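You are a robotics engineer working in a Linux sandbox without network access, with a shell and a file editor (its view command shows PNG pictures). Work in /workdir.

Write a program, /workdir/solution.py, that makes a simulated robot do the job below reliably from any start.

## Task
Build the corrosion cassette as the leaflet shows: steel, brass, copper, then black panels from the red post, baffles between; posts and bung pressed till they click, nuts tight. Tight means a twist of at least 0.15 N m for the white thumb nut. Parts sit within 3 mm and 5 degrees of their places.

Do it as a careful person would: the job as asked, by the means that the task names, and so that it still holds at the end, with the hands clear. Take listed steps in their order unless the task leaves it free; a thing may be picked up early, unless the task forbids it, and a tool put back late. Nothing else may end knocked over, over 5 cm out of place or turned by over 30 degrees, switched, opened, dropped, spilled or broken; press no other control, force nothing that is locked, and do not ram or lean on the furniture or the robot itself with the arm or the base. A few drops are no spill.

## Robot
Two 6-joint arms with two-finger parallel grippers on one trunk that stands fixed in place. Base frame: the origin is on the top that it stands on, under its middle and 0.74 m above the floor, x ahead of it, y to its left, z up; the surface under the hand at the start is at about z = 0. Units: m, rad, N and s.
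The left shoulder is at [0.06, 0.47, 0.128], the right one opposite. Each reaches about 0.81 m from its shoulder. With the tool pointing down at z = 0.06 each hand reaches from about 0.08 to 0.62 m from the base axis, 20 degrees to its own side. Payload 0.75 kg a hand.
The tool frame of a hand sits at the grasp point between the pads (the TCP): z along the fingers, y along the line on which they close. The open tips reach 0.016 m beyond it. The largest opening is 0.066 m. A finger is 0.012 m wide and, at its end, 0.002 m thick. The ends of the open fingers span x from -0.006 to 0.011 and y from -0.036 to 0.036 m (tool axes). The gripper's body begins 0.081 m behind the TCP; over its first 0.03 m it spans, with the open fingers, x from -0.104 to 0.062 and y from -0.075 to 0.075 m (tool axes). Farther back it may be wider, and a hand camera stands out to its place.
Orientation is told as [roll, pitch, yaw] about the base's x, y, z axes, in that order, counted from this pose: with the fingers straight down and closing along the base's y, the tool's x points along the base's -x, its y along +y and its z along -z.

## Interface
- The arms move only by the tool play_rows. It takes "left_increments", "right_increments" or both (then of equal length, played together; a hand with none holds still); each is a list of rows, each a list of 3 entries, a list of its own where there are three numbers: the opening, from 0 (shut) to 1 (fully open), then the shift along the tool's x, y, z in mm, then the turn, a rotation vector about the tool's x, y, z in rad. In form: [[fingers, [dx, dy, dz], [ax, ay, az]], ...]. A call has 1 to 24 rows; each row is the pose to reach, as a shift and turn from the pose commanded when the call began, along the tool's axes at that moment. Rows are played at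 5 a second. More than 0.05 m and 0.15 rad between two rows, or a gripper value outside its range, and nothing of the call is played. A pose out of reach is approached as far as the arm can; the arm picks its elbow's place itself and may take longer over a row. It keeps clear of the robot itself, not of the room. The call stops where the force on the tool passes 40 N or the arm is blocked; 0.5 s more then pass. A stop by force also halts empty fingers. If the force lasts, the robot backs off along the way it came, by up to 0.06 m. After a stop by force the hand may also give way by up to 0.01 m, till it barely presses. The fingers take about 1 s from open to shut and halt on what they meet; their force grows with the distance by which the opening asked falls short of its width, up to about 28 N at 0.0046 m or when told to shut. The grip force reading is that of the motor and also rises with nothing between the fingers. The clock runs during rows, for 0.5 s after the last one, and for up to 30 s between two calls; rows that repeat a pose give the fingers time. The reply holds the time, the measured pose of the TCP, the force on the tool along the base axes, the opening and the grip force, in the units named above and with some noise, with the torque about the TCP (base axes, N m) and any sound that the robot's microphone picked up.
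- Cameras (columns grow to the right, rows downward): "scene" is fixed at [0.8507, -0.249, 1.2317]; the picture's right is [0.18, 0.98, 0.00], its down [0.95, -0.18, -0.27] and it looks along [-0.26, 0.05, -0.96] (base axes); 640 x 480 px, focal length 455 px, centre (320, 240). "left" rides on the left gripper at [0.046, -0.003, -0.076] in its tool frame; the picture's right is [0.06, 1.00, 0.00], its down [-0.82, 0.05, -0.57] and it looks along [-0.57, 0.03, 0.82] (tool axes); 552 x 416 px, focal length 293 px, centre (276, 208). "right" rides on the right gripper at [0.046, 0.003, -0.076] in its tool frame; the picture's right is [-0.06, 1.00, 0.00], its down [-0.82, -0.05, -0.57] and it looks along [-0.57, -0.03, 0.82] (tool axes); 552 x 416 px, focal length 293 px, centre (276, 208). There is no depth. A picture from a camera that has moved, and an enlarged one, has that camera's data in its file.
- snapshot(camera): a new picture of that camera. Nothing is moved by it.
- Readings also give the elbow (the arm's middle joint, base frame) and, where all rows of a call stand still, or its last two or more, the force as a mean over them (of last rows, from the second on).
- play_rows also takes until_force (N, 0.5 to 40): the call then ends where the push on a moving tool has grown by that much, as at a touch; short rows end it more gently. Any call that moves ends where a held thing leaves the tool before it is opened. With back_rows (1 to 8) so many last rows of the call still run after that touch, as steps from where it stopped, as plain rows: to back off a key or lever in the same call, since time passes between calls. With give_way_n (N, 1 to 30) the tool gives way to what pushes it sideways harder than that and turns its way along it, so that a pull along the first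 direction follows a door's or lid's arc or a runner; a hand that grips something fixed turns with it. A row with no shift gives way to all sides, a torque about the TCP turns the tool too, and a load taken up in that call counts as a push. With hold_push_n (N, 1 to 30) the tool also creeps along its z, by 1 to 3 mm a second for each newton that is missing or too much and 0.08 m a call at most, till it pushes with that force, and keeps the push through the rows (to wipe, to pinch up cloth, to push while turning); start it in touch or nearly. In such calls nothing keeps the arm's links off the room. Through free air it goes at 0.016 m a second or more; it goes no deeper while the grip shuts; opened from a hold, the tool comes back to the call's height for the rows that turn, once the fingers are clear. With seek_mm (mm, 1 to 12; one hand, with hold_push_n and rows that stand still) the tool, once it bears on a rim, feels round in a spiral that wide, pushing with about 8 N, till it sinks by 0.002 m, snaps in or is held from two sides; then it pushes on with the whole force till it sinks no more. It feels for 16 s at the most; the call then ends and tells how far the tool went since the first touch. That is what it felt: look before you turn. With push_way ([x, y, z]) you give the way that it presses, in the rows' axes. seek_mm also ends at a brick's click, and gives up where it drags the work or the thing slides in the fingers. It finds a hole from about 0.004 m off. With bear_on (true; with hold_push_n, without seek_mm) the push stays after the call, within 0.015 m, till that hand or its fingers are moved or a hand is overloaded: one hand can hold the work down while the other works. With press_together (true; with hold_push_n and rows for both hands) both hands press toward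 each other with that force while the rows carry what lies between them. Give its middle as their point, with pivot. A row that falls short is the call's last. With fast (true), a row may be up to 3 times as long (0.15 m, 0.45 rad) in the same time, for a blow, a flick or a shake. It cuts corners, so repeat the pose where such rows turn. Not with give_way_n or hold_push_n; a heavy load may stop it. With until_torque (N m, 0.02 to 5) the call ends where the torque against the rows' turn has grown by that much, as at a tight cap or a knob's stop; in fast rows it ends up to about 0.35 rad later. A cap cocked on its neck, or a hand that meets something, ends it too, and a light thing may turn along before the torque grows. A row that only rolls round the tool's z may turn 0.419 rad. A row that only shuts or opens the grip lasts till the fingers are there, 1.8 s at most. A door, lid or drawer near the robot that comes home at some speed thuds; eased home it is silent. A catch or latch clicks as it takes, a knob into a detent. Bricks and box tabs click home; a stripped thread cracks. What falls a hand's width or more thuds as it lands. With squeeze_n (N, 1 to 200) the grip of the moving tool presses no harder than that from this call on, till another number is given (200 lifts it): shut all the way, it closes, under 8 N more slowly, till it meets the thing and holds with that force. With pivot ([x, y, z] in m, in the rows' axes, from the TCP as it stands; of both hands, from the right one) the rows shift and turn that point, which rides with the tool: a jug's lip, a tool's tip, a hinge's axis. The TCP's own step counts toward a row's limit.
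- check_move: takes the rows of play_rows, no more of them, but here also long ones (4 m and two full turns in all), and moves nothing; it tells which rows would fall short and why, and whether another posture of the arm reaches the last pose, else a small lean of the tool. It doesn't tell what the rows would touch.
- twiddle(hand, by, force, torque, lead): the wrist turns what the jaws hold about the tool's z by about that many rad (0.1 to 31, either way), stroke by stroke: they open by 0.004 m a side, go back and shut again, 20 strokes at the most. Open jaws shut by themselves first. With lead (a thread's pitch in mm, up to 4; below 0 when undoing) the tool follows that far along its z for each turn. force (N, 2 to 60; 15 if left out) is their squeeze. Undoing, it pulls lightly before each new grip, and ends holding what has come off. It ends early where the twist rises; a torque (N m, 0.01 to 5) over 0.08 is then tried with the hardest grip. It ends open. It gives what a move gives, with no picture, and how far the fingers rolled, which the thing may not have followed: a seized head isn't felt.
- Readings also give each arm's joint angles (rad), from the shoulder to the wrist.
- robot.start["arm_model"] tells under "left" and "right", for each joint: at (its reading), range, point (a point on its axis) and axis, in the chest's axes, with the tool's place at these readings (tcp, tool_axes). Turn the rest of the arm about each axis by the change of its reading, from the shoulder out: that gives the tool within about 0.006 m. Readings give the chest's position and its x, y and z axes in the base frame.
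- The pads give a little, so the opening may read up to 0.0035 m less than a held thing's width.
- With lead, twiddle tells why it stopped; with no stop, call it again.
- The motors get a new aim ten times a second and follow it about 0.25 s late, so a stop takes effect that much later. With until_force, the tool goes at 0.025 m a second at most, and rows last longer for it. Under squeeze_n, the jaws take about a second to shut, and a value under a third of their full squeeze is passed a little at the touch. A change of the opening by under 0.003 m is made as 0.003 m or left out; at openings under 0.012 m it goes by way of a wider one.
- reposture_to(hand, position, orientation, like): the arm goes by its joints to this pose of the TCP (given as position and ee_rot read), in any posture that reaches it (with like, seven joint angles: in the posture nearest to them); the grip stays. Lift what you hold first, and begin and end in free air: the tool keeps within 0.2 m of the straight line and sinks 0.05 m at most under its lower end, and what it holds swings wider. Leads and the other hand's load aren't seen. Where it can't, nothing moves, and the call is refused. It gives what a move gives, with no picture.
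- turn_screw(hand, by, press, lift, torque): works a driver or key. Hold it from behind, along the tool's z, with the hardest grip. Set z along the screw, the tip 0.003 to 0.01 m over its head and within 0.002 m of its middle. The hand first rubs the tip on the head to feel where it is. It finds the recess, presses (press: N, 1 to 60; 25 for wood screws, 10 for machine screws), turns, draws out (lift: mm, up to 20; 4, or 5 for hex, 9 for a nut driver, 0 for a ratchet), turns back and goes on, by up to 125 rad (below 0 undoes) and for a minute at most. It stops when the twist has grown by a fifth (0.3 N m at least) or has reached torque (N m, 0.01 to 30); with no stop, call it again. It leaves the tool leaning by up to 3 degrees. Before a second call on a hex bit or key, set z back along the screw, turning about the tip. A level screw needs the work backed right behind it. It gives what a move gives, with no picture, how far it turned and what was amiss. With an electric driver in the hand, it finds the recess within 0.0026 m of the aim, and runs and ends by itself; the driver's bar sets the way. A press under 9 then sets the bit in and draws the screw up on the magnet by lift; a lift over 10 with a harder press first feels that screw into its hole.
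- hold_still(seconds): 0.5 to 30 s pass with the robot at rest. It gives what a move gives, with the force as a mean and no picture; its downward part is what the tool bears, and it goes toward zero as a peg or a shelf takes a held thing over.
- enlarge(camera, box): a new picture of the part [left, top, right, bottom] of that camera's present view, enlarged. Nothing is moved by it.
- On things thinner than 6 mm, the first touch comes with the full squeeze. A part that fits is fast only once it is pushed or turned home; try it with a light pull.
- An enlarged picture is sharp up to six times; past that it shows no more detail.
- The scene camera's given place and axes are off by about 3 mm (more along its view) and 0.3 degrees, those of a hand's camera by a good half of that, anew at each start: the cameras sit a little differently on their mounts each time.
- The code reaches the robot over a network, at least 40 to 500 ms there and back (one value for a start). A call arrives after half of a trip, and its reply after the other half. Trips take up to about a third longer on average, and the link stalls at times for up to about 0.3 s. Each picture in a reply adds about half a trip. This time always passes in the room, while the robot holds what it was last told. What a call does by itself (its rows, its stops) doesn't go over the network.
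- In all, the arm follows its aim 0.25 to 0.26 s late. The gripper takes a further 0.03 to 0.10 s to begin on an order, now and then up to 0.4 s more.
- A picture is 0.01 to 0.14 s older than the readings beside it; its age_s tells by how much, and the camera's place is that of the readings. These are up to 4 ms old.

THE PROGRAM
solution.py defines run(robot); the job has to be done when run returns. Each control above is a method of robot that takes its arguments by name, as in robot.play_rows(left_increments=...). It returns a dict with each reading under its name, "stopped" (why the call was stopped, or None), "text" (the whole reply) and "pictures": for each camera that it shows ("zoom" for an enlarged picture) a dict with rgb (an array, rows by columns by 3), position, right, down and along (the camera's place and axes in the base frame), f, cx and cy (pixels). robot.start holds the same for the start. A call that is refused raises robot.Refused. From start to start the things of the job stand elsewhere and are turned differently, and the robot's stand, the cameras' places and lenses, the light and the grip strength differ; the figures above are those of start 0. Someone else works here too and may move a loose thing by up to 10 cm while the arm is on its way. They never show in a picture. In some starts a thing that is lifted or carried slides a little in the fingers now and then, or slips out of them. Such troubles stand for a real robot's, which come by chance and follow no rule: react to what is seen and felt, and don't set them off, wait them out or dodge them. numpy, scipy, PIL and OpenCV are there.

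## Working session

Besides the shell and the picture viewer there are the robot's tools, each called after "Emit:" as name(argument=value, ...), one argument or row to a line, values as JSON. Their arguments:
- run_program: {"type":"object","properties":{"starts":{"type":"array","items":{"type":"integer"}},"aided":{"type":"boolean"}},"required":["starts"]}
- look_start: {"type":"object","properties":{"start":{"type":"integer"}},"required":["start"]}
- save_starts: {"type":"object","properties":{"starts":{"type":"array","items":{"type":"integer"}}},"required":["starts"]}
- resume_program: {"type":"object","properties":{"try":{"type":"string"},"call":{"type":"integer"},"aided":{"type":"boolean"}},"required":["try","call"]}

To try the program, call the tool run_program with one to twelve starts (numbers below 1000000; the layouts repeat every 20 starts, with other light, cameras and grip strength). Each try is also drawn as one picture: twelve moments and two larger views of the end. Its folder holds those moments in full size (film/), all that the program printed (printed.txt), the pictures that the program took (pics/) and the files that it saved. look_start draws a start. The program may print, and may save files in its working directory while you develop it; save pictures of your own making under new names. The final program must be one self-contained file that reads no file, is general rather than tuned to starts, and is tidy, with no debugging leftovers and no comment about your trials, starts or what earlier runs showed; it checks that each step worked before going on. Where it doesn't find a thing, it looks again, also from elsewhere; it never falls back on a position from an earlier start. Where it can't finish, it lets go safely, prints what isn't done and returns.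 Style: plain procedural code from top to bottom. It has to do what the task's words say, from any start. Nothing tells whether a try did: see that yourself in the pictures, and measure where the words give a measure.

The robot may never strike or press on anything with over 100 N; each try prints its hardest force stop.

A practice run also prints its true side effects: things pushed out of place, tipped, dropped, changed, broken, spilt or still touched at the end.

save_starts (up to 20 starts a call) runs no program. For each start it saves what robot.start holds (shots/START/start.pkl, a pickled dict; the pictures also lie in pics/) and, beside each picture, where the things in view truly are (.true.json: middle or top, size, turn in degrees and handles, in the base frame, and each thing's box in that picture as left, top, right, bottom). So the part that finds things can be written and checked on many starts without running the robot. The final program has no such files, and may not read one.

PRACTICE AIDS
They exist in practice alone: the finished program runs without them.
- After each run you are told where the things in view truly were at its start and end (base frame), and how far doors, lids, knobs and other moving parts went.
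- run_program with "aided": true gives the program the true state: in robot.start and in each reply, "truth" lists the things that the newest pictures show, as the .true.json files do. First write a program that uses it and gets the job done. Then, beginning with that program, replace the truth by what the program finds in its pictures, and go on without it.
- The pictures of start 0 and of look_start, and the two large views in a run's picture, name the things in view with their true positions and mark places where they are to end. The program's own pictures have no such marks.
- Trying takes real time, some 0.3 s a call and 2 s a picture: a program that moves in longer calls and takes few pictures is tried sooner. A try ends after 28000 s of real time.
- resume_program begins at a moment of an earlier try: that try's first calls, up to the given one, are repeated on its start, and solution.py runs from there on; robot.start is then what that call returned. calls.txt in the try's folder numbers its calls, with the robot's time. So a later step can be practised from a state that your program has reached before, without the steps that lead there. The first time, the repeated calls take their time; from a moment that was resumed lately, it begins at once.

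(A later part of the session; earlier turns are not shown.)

```bash
cd /workdir/dev; ls; wc -l p*.py
```

```text
_cfg.py
cal.pkl
dbg.py
e1.py
e2.py
e3.py
e4.py
e5.py
e6.py
e7.py
e8.py
e9.py
ed.py
fin.py
go.py
lay.py
lib0.py
mk.sh
old_p3.txt
old_p9b.txt
p0_geom.py
p1_shapes.py
p2_parts.py
p3_vision.py
p4_state.py
p5_rows.py
p5z_kinds.py
p6_room.py
p6t_travel.py
p7_look.py
p8_find.py
p9a_plan.py
p9b_handle.py
p9c_nuts.py
p9d_run.py
s1.txt
s1_old.txt
s2.txt
s2_old.txt
sim.py
t1.py
t10.py
t11.py
t12.py
t13.py
t14.py
t15.py
t16.py
t17.py
t18.py
t19.py
t2.py
t20.py
t21.py
t22.py
t23.py
t3.py
t30.py
t31.py
t32.py
t4.py
t5.py
t6.py
t7.py
t8.py
t9.py
u.py
util.py
v.py
x1.py
x2.py
x3.py
x4.py
x5.py
    88 p0_geom.py
    91 p1_shapes.py
    62 p2_parts.py
   186 p3_vision.py
   206 p4_state.py
   157 p5_rows.py
    61 p5z_kinds.py
   106 p6_room.py
    65 p6t_travel.py
   140 p7_look.py
   326 p8_find.py
   145 p9a_plan.py
   360 p9b_handle.py
    88 p9c_nuts.py
    98 p9d_run.py
  2179 total
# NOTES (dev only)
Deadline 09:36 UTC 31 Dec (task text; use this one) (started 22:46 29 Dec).
```

```bash
cd /workdir/dev; cat p0_geom.py p1_shapes.py p2_parts.py
```

```text
import cv2
import numpy as np
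from scipy.ndimage import distance_transform_edt
from scipy.optimize import linear_sum_assignment
from scipy.spatial import ConvexHull, cKDTree
from scipy.spatial.transform import Rotation

MM = 0.001
X, Y, Z = np.eye(3)
DOWN = np.diag([-1.0, 1.0, -1.0])
RANDOM = np.random.default_rng(0)


# ---------------------------------------------------------------- frames

def unit(v):
    v = np.asarray(v, float)
    return v / np.maximum(np.linalg.norm(v, axis=-1, keepdims=True), 1e-12)


def rot(vector):
    return Rotation.from_rotvec(vector).as_matrix()


def turn(axis, degrees):
    return rot(unit(axis) * np.radians(degrees))


def rotvec(R):
    return Rotation.from_matrix(R).as_rotvec()


def frame(R=np.eye(3), p=(0, 0, 0)):
    T = np.zeros(np.broadcast_shapes(np.shape(R)[:-2], np.shape(p)[:-1]) + (4, 4))
    T[..., :3, :3], T[..., :3, 3], T[..., 3, 3] = R, p, 1
    return T


def shift(x, y, z):
    """A frame shifted by so many millimetres."""
    return frame(p=np.array([x, y, z]) * MM)


def moved(T, d):
    return frame(T[..., :3, :3], T[..., :3, 3] + d)


def inv(T):
    back = np.swapaxes(T[..., :3, :3], -1, -2)
    return frame(back, -(back @ T[..., :3, 3:])[..., 0])


def apply(T, points):
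    """Points carried by one frame, or by each of a stack of frames."""
    if T.ndim == 2:
        return np.asarray(points) @ T[:3, :3].T + T[:3, 3]
    return points @ np.swapaxes(T[..., :3, :3], -1, -2) + T[..., None, :3, 3]


def adjoint(T):
    """Takes a small step in the axes of T to a motion of the whole room."""
    R = T[:3, :3]
    return np.block([[R, np.cross(np.eye(3), T[:3, 3]) @ R], [np.zeros((3, 3)), R]])


def step_of(T):
    return np.r_[T[:3, 3], rotvec(T[:3, :3])]


def frame_of(step):
    return frame(rot(step[3:]), step[:3])


def between(A, B, s):
    return A @ frame_of(s * step_of(inv(A) @ B))


def angle(a, b):
    return np.degrees(np.arccos(np.clip(unit(a) @ unit(b), -1, 1)))


def swing(a, b):
    """The shortest rotation that takes direction a to direction b."""
    return turn(np.cross(a, b), angle(a, b))


def heading(v):
    return np.degrees(np.arctan2(v[1], v[0]))


# ---------------------------------------------------------------- shapes (given in millimetres)

def solid(corners, lined=True):
    """A convex body: its corners, its face planes and its sharp edges."""
    corners = np.array(corners, float) * MM
    planes = ConvexHull(corners).equations
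    planes = planes[np.unique(np.round(planes, 6) + 0.0, axis=0, return_index=True)[1]]
    on = np.abs(corners @ planes[:, :3].T + planes[:, 3]) < 1e-7
    lines = []
    for i in range(len(corners) if lined else 0):
        for j in range(i):
            faces = planes[on[i] & on[j], :3]
            if len(faces) == 2:
                lines.append((corners[i], corners[j]))
    return dict(corners=corners, planes=planes, lines=lines)


def box(x0, x1, y0, y1, z0, z1, lined=True):
    return solid([(x, y, z) for x in (x0, x1) for y in (y0, y1) for z in (z0, z1)], lined)


def ring_points(radius, z, x=0.0, y=0.0, n=16):
    a = np.arange(n) * 2 * np.pi / n
    return np.c_[x + radius * np.cos(a), y + radius * np.sin(a), np.full(n, float(z))]


def circle(radius, z, x=0.0, y=0.0):
    return outline(ring_points(radius, z, x, y, 8 * max(4, round(radius))))


def outline(corners):
    corners = np.array(corners, float) * MM
    return list(zip(corners, np.roll(corners, -1, 0)))


def square(half, z, x=0.0, y=0.0):
    return outline([(x + a * half, y + b * half, z) for a, b in ((1, 1), (1, -1), (-1, -1), (-1, 1))])


def rod(radius, z0, z1, x=0.0, y=0.0):
    """An upright cylinder; its side lines depend on where it is seen from."""
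    body = solid(np.r_[ring_points(radius, z0, x, y), ring_points(radius, z1, x, y)], False)
    body["lines"] = circle(radius, z0, x, y) + circle(radius, z1, x, y)
    body["rod"] = np.array([radius, z0, z1, x, y]) * MM
    return body


def shape(solids, marks=()):
    """A rigid thing: solids that hide what is behind them, and points along its true edges."""
    planes = np.zeros((len(solids), max(len(s["planes"]) for s in solids), 4))
    planes[:, :, 3] = -1
    for k, s in enumerate(solids):
        planes[k, :len(s["planes"])] = s["planes"]
    lines = [line for s in solids for line in s["lines"]]
    points, ways, marked = [np.zeros((0, 3))], [np.zeros((0, 3))], [np.zeros(0, bool)]
    for k, (a, b) in enumerate(lines + list(marks)):
        n = max(1, round(np.linalg.norm(b - a) / MM))
        points.append(a + np.outer((np.arange(n) + 0.5) / n, b - a))
        ways.append(np.tile(unit(b - a), (n, 1)))
        marked.append(np.full(n, k >= len(lines)))
    points, ways, marked = np.concatenate(points), np.concatenate(ways), np.concatenate(marked)
    u = unit(np.cross(ways, [0.31, 0.53, 0.79]))
    filled = np.zeros(len(points))
    for a in np.arange(24) * np.pi / 12:
        probe = points + 0.2 * MM * (np.cos(a) * u + np.sin(a) * np.cross(ways, u))
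        filled += ((planes[:, :, :3] @ probe.T + planes[:, :, 3:]) < 0).all(1).any(0)
    keep = marked | ((np.abs(filled - 12) > 1) & (filled < 22))
    bounds = np.array([[s["corners"].min(0), s["corners"].max(0)] for s in solids])
    return dict(solids=solids, planes=planes, points=points[keep], ways=ways[keep], bounds=bounds,
                corners=np.concatenate([s["corners"] for s in solids]), rods=[s["rod"] for s in solids if "rod" in s])


def skin(form, spacing):
    """Points spread over the surface of a shape, about so many millimetres apart."""
    points = []
    for body in form["solids"]:
        for a, b, c in body["corners"][ConvexHull(body["corners"]).simplices]:
            n = int(2 * max(np.linalg.norm(b - a), np.linalg.norm(c - a), np.linalg.norm(c - b)) / (spacing * MM)) + 1
            i, j = np.triu_indices(n + 1)
            points.append(a + np.outer(i, b - a) / n + np.outer(j - i, c - a) / n)
    points = np.concatenate([form["corners"]] + points)
    return points[np.sort(np.unique(np.floor(points / (spacing * MM) + 0.37), axis=0, return_index=True)[1])]


def gap_to(form, points):
    """About how far points are from a shape; below zero they are inside."""
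    points = points.astype(np.float32)
    return np.min([(points @ body["planes"][:, :3].T.astype(np.float32) + body["planes"][:, 3].astype(np.float32)).max(-1)
                   for body in form["solids"]], 0)


# ---------------------------------------------------------------- the kit

def tooth(x0, x1, y0, y1, z0, z1):
    outline_xz = ((x0, z0), (x1, z0), (x1, z1 - 3), (x1 - 2, z1), (x0 + 2, z1), (x0, z1 - 3))
    return solid([(x, y, z) for y in (y0, y1) for x, z in outline_xz])


def comb(slots, end, y0, y1, z0, z1):
    sides = [-end] + [x + side * 1.9 for x in slots for side in (-1, 1)] + [end]
    return [tooth(a, b, y0, y1, z0, z1) for a, b in zip(sides[::2], sides[1::2])]


def tag_holder(x, y, z):
    profile = ((1.9, 0), (6.2, 0), (6.2, 10.7), (4.1, 13.7), (3.9, 13.7), (1.9, 10.7))
    walls = [solid([(x + end, y + side * b, z + c) for end in (-21, 21) for b, c in profile]) for side in (-1, 1)]
    return walls + [box(x + a, x + a + 3, y - 6.4, y + 6.4, z, z + 13.7) for a in (-24, 21)]


def fingertip(side):
    body = solid([(x, side * y, z) for x, y, z in (
        (7.5, 0.05, 16.6), (-1.7, 0, 15.3), (7.5, 2.05, 16.6), (-1.7, 2, 15.3),
        (16.1, 17.45, -23.4), (16.1, 3.65, -23.4), (-16.3, 3.95, -23.4), (-16.3, 16.15, -23.4))])
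    return shape([dict(body, lines=[(a, b) for a, b in body["lines"] if max(a[2], b[2]) > 0])])


SLOTS = range(-100, 101, 20)
RACK_SLOTS = [(x, y) for y in (75, 0, -75) for x in (-63, -21, 21, 63)]
CUPS = ((-120.6, 52), (-58.6, 52))

BASE = shape(
    [box(-170, 170, -64, 64, 0, 18)] + tag_holder(70, -52, 18)
    + [rod(3, 18, 30.6, x, y) for x in (-119, 119) for y in (-24, 24)],
    [line for x in (-148, 148) for line in circle(16.85, 18, x) + circle(10, 18, x) + square(5.6, 18, x)]
    + circle(11.85, 18, -80, -48) + circle(7, 18, -80, -48))
RAIL = shape(
    [box(-127, -111, -7, 7, 0, 22), box(111, 127, -7, 7, 0, 22), box(-111, 111, -2, 7, 0, 8),
     solid([(x, y, z) for x in (-111, 111) for y, z in ((-7, 0), (-7, 22), (-4, 22), (-2, 19.7), (-2, 0))])]
    + comb(SLOTS, 111, -2, 7, 8, 21.9), circle(4.4, 22, -119) + circle(4.4, 22, 119))
PANEL = shape([box(-1.5, 1.5, -25, 25, 0, 60)])
TAG = shape([box(-20, 20, -1.5, 1.5, 0, 42)])
POST = shape([box(-5, 5, -5, 5, -13, 0), rod(9, 0, 69), rod(4, 69, 94.5)])
KEEPER = shape([box(-160, 160, -10, 10, 0, 12)], circle(5.4, 12, -148) + circle(5.4, 12, 148))
NUT = shape([rod(9, 0, 8), rod(13.7, 8, 20), rod(12.75, 19, 21)], circle(4.25, 21.05))
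BUNG = shape([rod(4, -9, -7), rod(5, -8, 0), rod(9, 0, 15), rod(8, 14, 16)])
RACK = shape([box(-94.4, 94.4, -135, 194, 0, 6)] + tag_holder(30, 152, 6)
             + [t for y in (-75, 0, 75) for t in comb((-63, -21, 21, 63), 75, y - 18, y + 18, 6, 20.2)])
BOARD = shape([box(-160.3, 169, -104.4, 84.6, 0, 6), rod(8.5, 6, 20, 123, 52)] + [rod(11.5, 6, 20, x, y) for x, y in CUPS])
SHEET = frame(turn(Y, -30))
LEAFLET = shape([solid(apply(SHEET, [(x, y, z) for x in (-3, 0) for y in (-210, 210) for z in (1, 298)]))])

FINGER_SECTIONS = ((16, -1.7, 7.5, 0, 2.1), (-35.5, -22.5, 21.5, 6, 25.5), (-56, -27, 26, 8, 27))
FINGERS = [shape([solid([(x, side * y, z) for z, x0, x1, y0, y1 in FINGER_SECTIONS for x in (x0, x1) for y in (y0, y1)]),
                  box(-19, 18, side * 8, side * 27.5, -77, -56)]) for side in (-1, 1)]
FINGERTIPS = [fingertip(side) for side in (-1, 1)]
GRIPPER = shape([box(-19, 18, -75, 75, -101, -77), box(-40, 28, -23, 23, -137, -86), box(18, 44, -5, 5, -93, -84),
                 solid([(x, y, z) for y in (-11, 11) for x, z in ((40, -84), (53, -75), (62, -87), (49, -96))]),
                 solid([(x, y, z) for y in (-24, 24) for x, z in ((-104, -94), (-117, -117), (-76, -138), (-66, -113))]),
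                 box(-76, -40, -15, 15, -136, -113), box(-30, 30, -30, 30, -215, -137)])
LINKS = [shape([box(-28, 28, -35, 35, -25, length + 25)]) for length in (306, 300)]
FOOT = shape([rod(110, 0, 15), rod(75, 15, 90)])
```

```bash
cd /workdir/dev; cat p3_vision.py p4_state.py
```

```text
# ---------------------------------------------------------------- pictures

def camera_frame(picture):
    R = np.array([picture["right"], picture["down"], picture["along"]], float).T
    u, _, v = np.linalg.svd(R)
    return frame(u @ v, picture["position"])


def tone_of(rgb):
    return np.log(rgb.astype(np.float32) + 25)


def view_of(picture, T):
    """A picture with its lens and with the camera's frame T."""
    rgb = np.asarray(picture["rgb"])[:, :, :3]
    return dict(rgb=rgb, tone=tone_of(rgb), T=T, f=picture["f"],
                centre=np.array([picture["cx"] - 0.5, picture["cy"] - 0.5]), blurred={})


def project(view, points):
    c = apply(inv(view["T"]), points)
    return view["centre"] + view["f"] * c[..., :2] / np.maximum(c[..., 2:], 1e-3)


def on_level(view, pixels, z):
    """Where the rays through these pixels meet the height z."""
    flat = (np.asarray(pixels, float) - view["centre"]) / view["f"]
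    rays = np.concatenate([flat, np.ones(flat.shape[:-1] + (1,))], -1) @ view["T"][:3, :3].T
    return view["T"][:3, 3] + rays * (z - view["T"][2, 3]) / np.minimum(rays[..., 2:], -1e-3)


def inside(view, pixels, border=3):
    height, width = view["rgb"].shape[:2]
    return ((pixels > border) & (pixels < [width - 1 - border, height - 1 - border])).all(-1)


def sample(image, pixels):
    flat = pixels.reshape(-1, pixels.shape[-2], 2).astype(np.float32)
    out = cv2.remap(image, flat[..., 0], flat[..., 1], cv2.INTER_LINEAR, borderMode=cv2.BORDER_REPLICATE)
    return out.reshape(pixels.shape[:-1] + (-1,))


def hidden(points, eye, things, grow=-0.08 * MM):
    """Which points are cut off from the eye by any of the (shape, frame) pairs."""
    out = np.zeros(len(points), bool)
    for form, T in things:
        p, e = apply(inv(T), points), apply(inv(T), eye)
        d = e - p
        d[np.abs(d) < 1e-9] = 1e-9
        for planes, (low, high) in zip(form["planes"], form["bounds"]):
            a, b = (low - abs(grow) - p) / d, (high + abs(grow) - p) / d
            near = np.flatnonzero(~out & (np.minimum(a, b).max(1).clip(0) < np.maximum(a, b).min(1).clip(None, 1)))
            if len(near):
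                gap = p[near] @ planes[:, :3].T + planes[:, 3] - grow
                rate = d[near] @ planes[:, :3].T + 1e-15
                t = -gap / rate
                out[near] = np.where(rate < 0, t, 0).max(1).clip(0) < np.where(rate > 0, t, 1).min(1).clip(None, 1)
    return out


def edges_of(things, eye):
    """Points and directions along the edges of the (shape, frame) pairs, as seen from the eye."""
    points, ways = [], []
    for form, T in things:
        p, w = [form["points"]], [form["ways"]]
        e = apply(inv(T), eye)
        for radius, z0, z1, x, y in form["rods"]:
            far = np.hypot(e[0] - x, e[1] - y)
            for sign in (-1, 1) if far > 1.2 * radius else ():
                a = np.arctan2(e[1] - y, e[0] - x) + sign * np.arccos(radius / far)
                z = np.arange(z0 + 0.5 * MM, z1, MM)
                p.append(np.c_[np.full(len(z), x + radius * np.cos(a)), np.full(len(z), y + radius * np.sin(a)), z])
                w.append(np.tile(Z, (len(z), 1)))
        points.append(apply(T, np.concatenate(p)))
        ways.append(np.concatenate(w) @ T[:3, :3].T)
    return np.concatenate(points), np.concatenate(ways)


def visible_edges(view, things, screens, most):
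    """Edge points of the things that the view should show, with their directions."""
    eye = view["T"][:3, 3]
    points, ways = edges_of(things, eye)
    pixels = project(view, points)
    keep = inside(view, pixels) & ((points - eye) @ view["T"][:3, 2] > 0.02)
    keep &= np.linalg.norm(np.cross(ways, unit(points - eye)), axis=1) > 0.25
    order = np.flatnonzero(keep)
    order = order[np.random.default_rng(1).permutation(len(order))]
    order = order[np.sort(np.unique(np.c_[pixels[order] // 3, np.round(2 * ways[order])], axis=0, return_index=True)[1])]
    order = order[:4 * most]
    order = order[~hidden(points[order], eye, things)]
    order = order[~hidden(points[order], eye, screens, 1.0 * MM)][:most]
    return points[order], ways[order]


def edge_profiles(view, points, ways, T, reach):
    """Across each edge point: how sharply the picture changes, and how a step of frame T moves the point."""
    pixels = project(view, points)
    along = unit(project(view, points + 0.1 * MM * ways) - pixels)
    across = np.c_[-along[:, 1], along[:, 0]]
    pitch = max(0.5, reach / 14)
    offsets = np.arange(-16, 17) * pitch
    blur = round(max(0.7, 0.7 * pitch), 1)
    if blur not in view["blurred"]:
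        view["blurred"][blur] = cv2.GaussianBlur(view["tone"], (0, 0), blur)
    grid = pixels[:, None] + offsets[None, :, None] * across[:, None]
    span = max(1.5, pitch) * along[:, None]
    before, middle, after = (sample(view["blurred"][blur], grid + s * span) for s in (-1, 0, 1))
    mean = (before + middle + after) / 3
    change = (mean[:, 2:] - mean[:, :-2]) / (2 * pitch)
    drift = (after - before)[:, 1:-1] / (2 * max(1.5, pitch))
    size = [np.sqrt(c.mean(2) ** 2 + 4 * c.var(2)) * blur for c in (change, drift)]
    strength = np.maximum(size[0] - size[1], 0) * inside(view, grid[:, 1:-1], 1)
    arms = points - T[:3, 3]
    moves = [np.tile(a, (len(points), 1)) for a in T[:3, :3].T] + [np.cross(a, arms) for a in T[:3, :3].T]
    rates = np.stack([((project(view, points + 1e-5 * m) - pixels) * across).sum(1) / 1e-5 for m in moves], 1)
    return strength, offsets[1:-1], rates, pixels


def edge_peaks(strength, offsets):
    """The crests of the profiles: their exact offsets, and weights that saturate with contrast."""
    a, b, c = strength[:, :-2], strength[:, 1:-1], strength[:, 2:]
    crest = (b > a) & (b >= c) & (b > 0.004)
    where = offsets[1:-1] + (offsets[1] - offsets[0]) * 0.5 * (c - a) / np.maximum(2 * b - a - c, 1e-9) * crest
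    return where, crest * b ** 2 / (b ** 2 + 0.016 ** 2) * (b / (b.max(1, keepdims=True) + 1e-9)) ** 0.3


def votes(pixels, ways):
    """Neighbours along an edge err together, so they share one vote; thus a short edge is not outvoted by a long one."""
    cells = np.c_[pixels // 64, np.round(2 * np.abs(ways))]
    _, group, sizes = np.unique(cells, axis=0, return_inverse=True, return_counts=True)
    return 1.5 / (2 + sizes[group.ravel()])


def fit(views, parts, guess, spread, screens=(), search=True, most=350):
    """Fit the frame of a rigid group of (shape, local frame) pairs to the edges in the views.

    spread is the covariance of the guess, as a step in its own axes. Returns the frame, the
    information that the edges gave, the share of them that was found and their number."""
    values, vectors = np.linalg.eigh(spread)
    root = vectors * np.sqrt(np.maximum(values, 1e-12))
    T, z, left = guess, np.zeros(6), np.eye(6)
    share, count = 0.0, 0
    for stage in range(5):
        things = [(form, T @ local) for form, local in parts]
        rows = []
        for view in views:
            points, ways = visible_edges(view, things, screens, most)
            if len(points) < 4:
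                continue
            rates = edge_profiles(view, points, ways, T, 7)[2] @ root
            doubt = np.percentile(np.linalg.norm(rates @ left, axis=1), 80)
            reach = np.clip(2.5 * doubt, 7, 70)
            strength, offsets, _, pixels = edge_profiles(view, points, ways, T, reach)
            rows.append(edge_peaks(strength, offsets) + (rates, np.full(len(points), offsets[1] - offsets[0]), votes(pixels, ways)))
        if not rows:
            return guess, np.zeros((6, 6)), 0.0, 0
        where, weight, rates, pitch, trust = (np.concatenate(column) for column in zip(*rows))
        boost = min(len(pitch), 60) / trust.sum()
        dz = np.zeros(6)
        if search and stage < 2:
            grid = np.arange(-16, 17)
            table = (weight[:, :, None] * np.exp(-0.5 * ((where / pitch[:, None])[:, :, None] - grid) ** 2)).max(1)
            pool = RANDOM.normal(size=(2500, 6)) @ left.T
            pool[0] = 0
            for size in (0.4, 0.25, 0.15, 0.08, 0):
                slots = np.clip(np.rint(pool @ (rates / pitch[:, None]).T).astype(int) + 16, 0, 32)
                score = 2 * boost * table[np.arange(len(pitch)), slots] @ trust - 0.5 * ((z + pool) ** 2).sum(1)
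                best = pool[np.argsort(-score)[:30]]
                pool = np.r_[best, np.repeat(best, 25, 0) + size * RANDOM.normal(size=(750, 6)) @ left.T]
            dz = best[0]
        for width in (2.5, 2.0, 1.6, 1.6, 1.6) if stage < 4 else (1.6, 1.6, 1.6):
            miss = where - (rates @ dz)[:, None]
            near = weight * np.exp(-0.5 * (miss / (width * pitch[:, None])) ** 2)
            total = near.sum(1)
            pull = (near * miss).sum(1) / (total + 1e-9)
            sure = min(boost, 1) * trust * total / (total + 0.15) / (1.2 * pitch) ** 2
            knowledge = (rates * sure[:, None]).T @ rates + np.eye(6)
            dz = dz + np.linalg.solve(knowledge, rates.T @ (sure * pull) - z - dz)
        share, count = float(np.average(near.max(1) > 0.15, weights=trust)), len(pitch)
        z = z + dz
        T = guess @ frame_of(root @ z)
        left = np.linalg.cholesky(np.linalg.inv(knowledge) * 9 + np.eye(6) * 0.3 ** (2 * stage + 2))
    back = np.linalg.inv(root)
    return T, back.T @ (knowledge - np.eye(6)) @ back, share, count


# ---------------------------------------------------------------- the arms

HANDS = ("left", "right")
OTHER = {"left": "right", "right": "left"}
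SIDE = {"left": 1, "right": -1}
UPPER, FORE, TOOL, CRANK = 0.3059, 0.300, 0.1997, 0.1963
LOWEST = np.array([-2.6, -1.2, 0.33, -2.8, 0.3, -2.93])
HIGHEST = np.array([2.6, 1.36, 2.7, 2.8, 2.1, 2.93])
ARM = {}
LINK = {}


def about(axis, angles):
    c, s = np.cos(angles)[..., None, None], np.sin(angles)[..., None, None]
    return c * np.eye(3) + s * np.cross(np.eye(3), axis) + (1 - c) * np.outer(axis, axis)


def chain(hand, q):
    """For joint angles q (waist, shoulder, elbow, forearm, wrist, roll): tool frame, elbow, wrist and axes."""
    q = np.asarray(q, float)
    waist = about(Z, q[..., 0])
    upper = waist @ about(Y, q[..., 1])
    fore = upper @ about(Y, q[..., 2]) @ about(Z, q[..., 3])
    tool = fore @ about(Y, q[..., 4]) @ about(Z, q[..., 5])
    elbow = ARM[hand]["shoulder"] + UPPER * upper[..., 2]
    wrist = elbow + FORE * fore[..., 2]
    axes = (waist[..., 2], waist[..., 1], waist[..., 1], fore[..., 2], fore[..., 1], tool[..., 2])
    return frame(tool, wrist + TOOL * tool[..., 2]), elbow, wrist, axes


def tool_at(hand, q):
    return chain(hand, q)[0]


def joint_motions(hand, q):
    """The motion of the tool for a unit turn of each joint."""
    _, elbow, wrist, axes = chain(hand, q)
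    points = 2 * [ARM[hand]["shoulder"]] + [elbow] + 3 * [wrist]
    return np.array([np.r_[np.cross(p, a), a] for p, a in zip(points, axes)]).T


def joints_for(hand, T):
    """Joint angles for one tool frame or a stack of them; out of reach, the elbow comes out straight."""
    w = T[..., :3, 3] - TOOL * T[..., :3, 2] - ARM[hand]["shoulder"]
    waist = np.arctan2(w[..., 1], w[..., 0])
    bend = np.arccos(np.clip(((w ** 2).sum(-1) - UPPER ** 2 - FORE ** 2) / (2 * UPPER * FORE), -1, 1))
    lean = np.arctan2(np.hypot(w[..., 0], w[..., 1]), w[..., 2])
    lean = lean - np.arctan2(FORE * np.sin(bend), UPPER + FORE * np.cos(bend))
    M = about(Y, -lean - bend) @ about(Z, -waist) @ T[..., :3, :3]
    return np.stack([waist, lean, bend, np.arctan2(M[..., 1, 2], M[..., 0, 2]), np.arccos(np.clip(M[..., 2, 2], -1, 1)),
                     np.arctan2(M[..., 2, 1], -M[..., 2, 0])], -1)


def leeway(q):
    """How far the nearest joint is from the end of its useful range."""
    return np.minimum(q - LOWEST, HIGHEST - q).min(-1)


def take_readings(reply):
    """Keep a reply, and the joint angles that agree best with its joint and pose readings."""
    LINK["reply"] = reply
    for hand in HANDS:
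        r, sign = reply[hand + "_joint angles"], -SIDE[hand]
        q = np.array([sign * r[0], r[1] + CRANK, r[3] - CRANK, sign * r[4], r[5], sign * r[6]])
        read = frame(Rotation.from_euler("xyz", reply[hand + "_ee_rot"]).as_matrix() @ DOWN, reply[hand + "_position"])
        T, weights = tool_at(hand, q), np.array([10, 10, 10, 1, 1, 1])
        J = weights[:, None] * (adjoint(inv(T)) @ joint_motions(hand, q))
        q = q + np.linalg.solve(J.T @ J + np.eye(6), J.T @ (weights * step_of(inv(T) @ read)))
        ARM[hand].update(q=q, read=read, width=reply[hand + "_width"])


# ---------------------------------------------------------------- belief: one Kalman filter over all frames

NODES = {}
BELIEF = dict(P=np.zeros((0, 0)))


def doubt(millimetres, degrees):
    return np.diag(np.r_[np.ones(3) * millimetres * MM, np.radians(np.ones(3) * degrees)] ** 2)


def upright_doubt(T, millimetres, degrees):
    """A doubt that is given along the room's axes, as a step in the axes of T."""
    back = np.kron(np.eye(2), T[:3, :3].T)
    return back @ doubt(np.array(millimetres), np.array(degrees)) @ back.T


FLEX = doubt(1.0, 0.3)


def set_node(name, T, spread, parent=None, **more):
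    """Begin anew with a frame of which nothing else is known."""
    if name not in NODES:
        size = len(BELIEF["P"])
        BELIEF["P"] = np.pad(BELIEF["P"], (0, 6))
        NODES[name] = dict(at=slice(size, size + 6))
    node, P = NODES[name], BELIEF["P"]
    node.update(T=T, parent=parent, **more)
    P[node["at"]], P[:, node["at"]] = 0, 0
    P[node["at"], node["at"]] = spread


def loosen(name, spread):
    BELIEF["P"][NODES[name]["at"], NODES[name]["at"]] += spread


def joints(hand):
    """The joint angles as they truly are."""
    return ARM[hand]["q"] + NODES[hand + " joints"]["offsets"]


def where(name):
    if name is None:
        return np.eye(4)
    node = NODES[name]
    return (tool_at(name, joints(name)) if name in HANDS else where(node["parent"])) @ node["T"]


def sway(name):
    """How a frame moves in the room with each entry of the belief."""
    if name is None:
        return np.zeros((6, len(BELIEF["P"])))
    J = sway(NODES[name]["parent"])
    J[:, NODES[name]["at"]] += adjoint(where(name))
    if name in HANDS:
        J[:, NODES[name + " joints"]["at"]] += joint_motions(name, joints(name))
    return J


def sway_against(name, other):
    return adjoint(inv(where(name))) @ (sway(name) - sway(other))


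def spread_against(name, other):
    H = sway_against(name, other)
    return H @ BELIEF["P"] @ H.T


def learn(H, information, pull):
    """Take in a measurement of H times the belief, given by its information matrix and vector."""
    P = BELIEF["P"]
    gain = P @ H.T @ np.linalg.inv(np.eye(len(H)) + information @ H @ P @ H.T)
    change = gain @ pull
    P = P - gain @ information @ H @ P
    BELIEF["P"] = (P + P.T) / 2
    for node in NODES.values():
        if "offsets" in node:
            node["offsets"] = node["offsets"] + change[node["at"]]
        else:
            node["T"] = node["T"] @ frame_of(change[node["at"]])


def assume(name, other, T, spread):
    """Take in that a frame stands at T against another, within the given spread."""
    information = np.linalg.inv(spread)
    learn(sway_against(name, other), information, information @ step_of(inv(where(name)) @ where(other) @ T))


def attach(name, parent):
    """From now on a frame rides with another one (or with the room)."""
    node, H, P = NODES[name], sway_against(name, parent), BELIEF["P"]
    node.update(T=inv(where(parent)) @ where(name), parent=parent)
    P[node["at"]] = H @ P
    P[:, node["at"]] = P @ H.T


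def forget_flex(hand, before):
    """What the arm bends beyond its joint offsets holds only near one posture."""
    step = step_of(inv(before) @ ARM[hand]["read"])
    keep = np.exp(-(np.linalg.norm(step[:3]) / 0.5 + np.linalg.norm(step[3:]) / 2.0))
    node, P = NODES[hand], BELIEF["P"]
    node["T"] = frame_of(keep * step_of(node["T"]))
    P[node["at"]] *= keep
    P[:, node["at"]] *= keep
    loosen(hand, (1 - keep ** 2) * FLEX)


def call(control, **arguments):
    reply = getattr(LINK["robot"], control)(**arguments)
    LINK["clicks"] += any(sound in str(reply.get("heard")) for sound in ("snap", "click"))
    if "left_position" in reply:
        before = {hand: ARM[hand]["read"] for hand in HANDS}
        take_readings(reply)
        for hand in HANDS:
            forget_flex(hand, before[hand])
    return reply


def begin(robot):
    start = robot.start
    LINK.update({"robot": robot, "first pictures": start["pictures"], "clicks": 0})
    NODES.clear()
    BELIEF["P"] = np.zeros((0, 0))
    for hand in HANDS:
        ARM[hand] = dict(shoulder=np.add(start["arm_model"][hand]["point"][1], start["chest position"]),
                         opening=FULL_OPENING, holds=None)
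    take_readings(start)
    set_node("scene lens", camera_frame(start["pictures"]["scene"]), doubt([3, 3, 5], 0.3))
    for hand in HANDS:
        begin_drive(hand)
        set_node(hand + " joints", None, np.diag(np.radians([1.2, 0.6, 0.6, 3, 3, 3]) ** 2), offsets=np.zeros(6))
        set_node(hand, np.eye(4), FLEX)
        ARM[hand]["mount"] = inv(ARM[hand]["read"]) @ camera_frame(start["pictures"][hand])
        set_node(hand + " lens", ARM[hand]["mount"], doubt(1.7, 0.25), hand)
```

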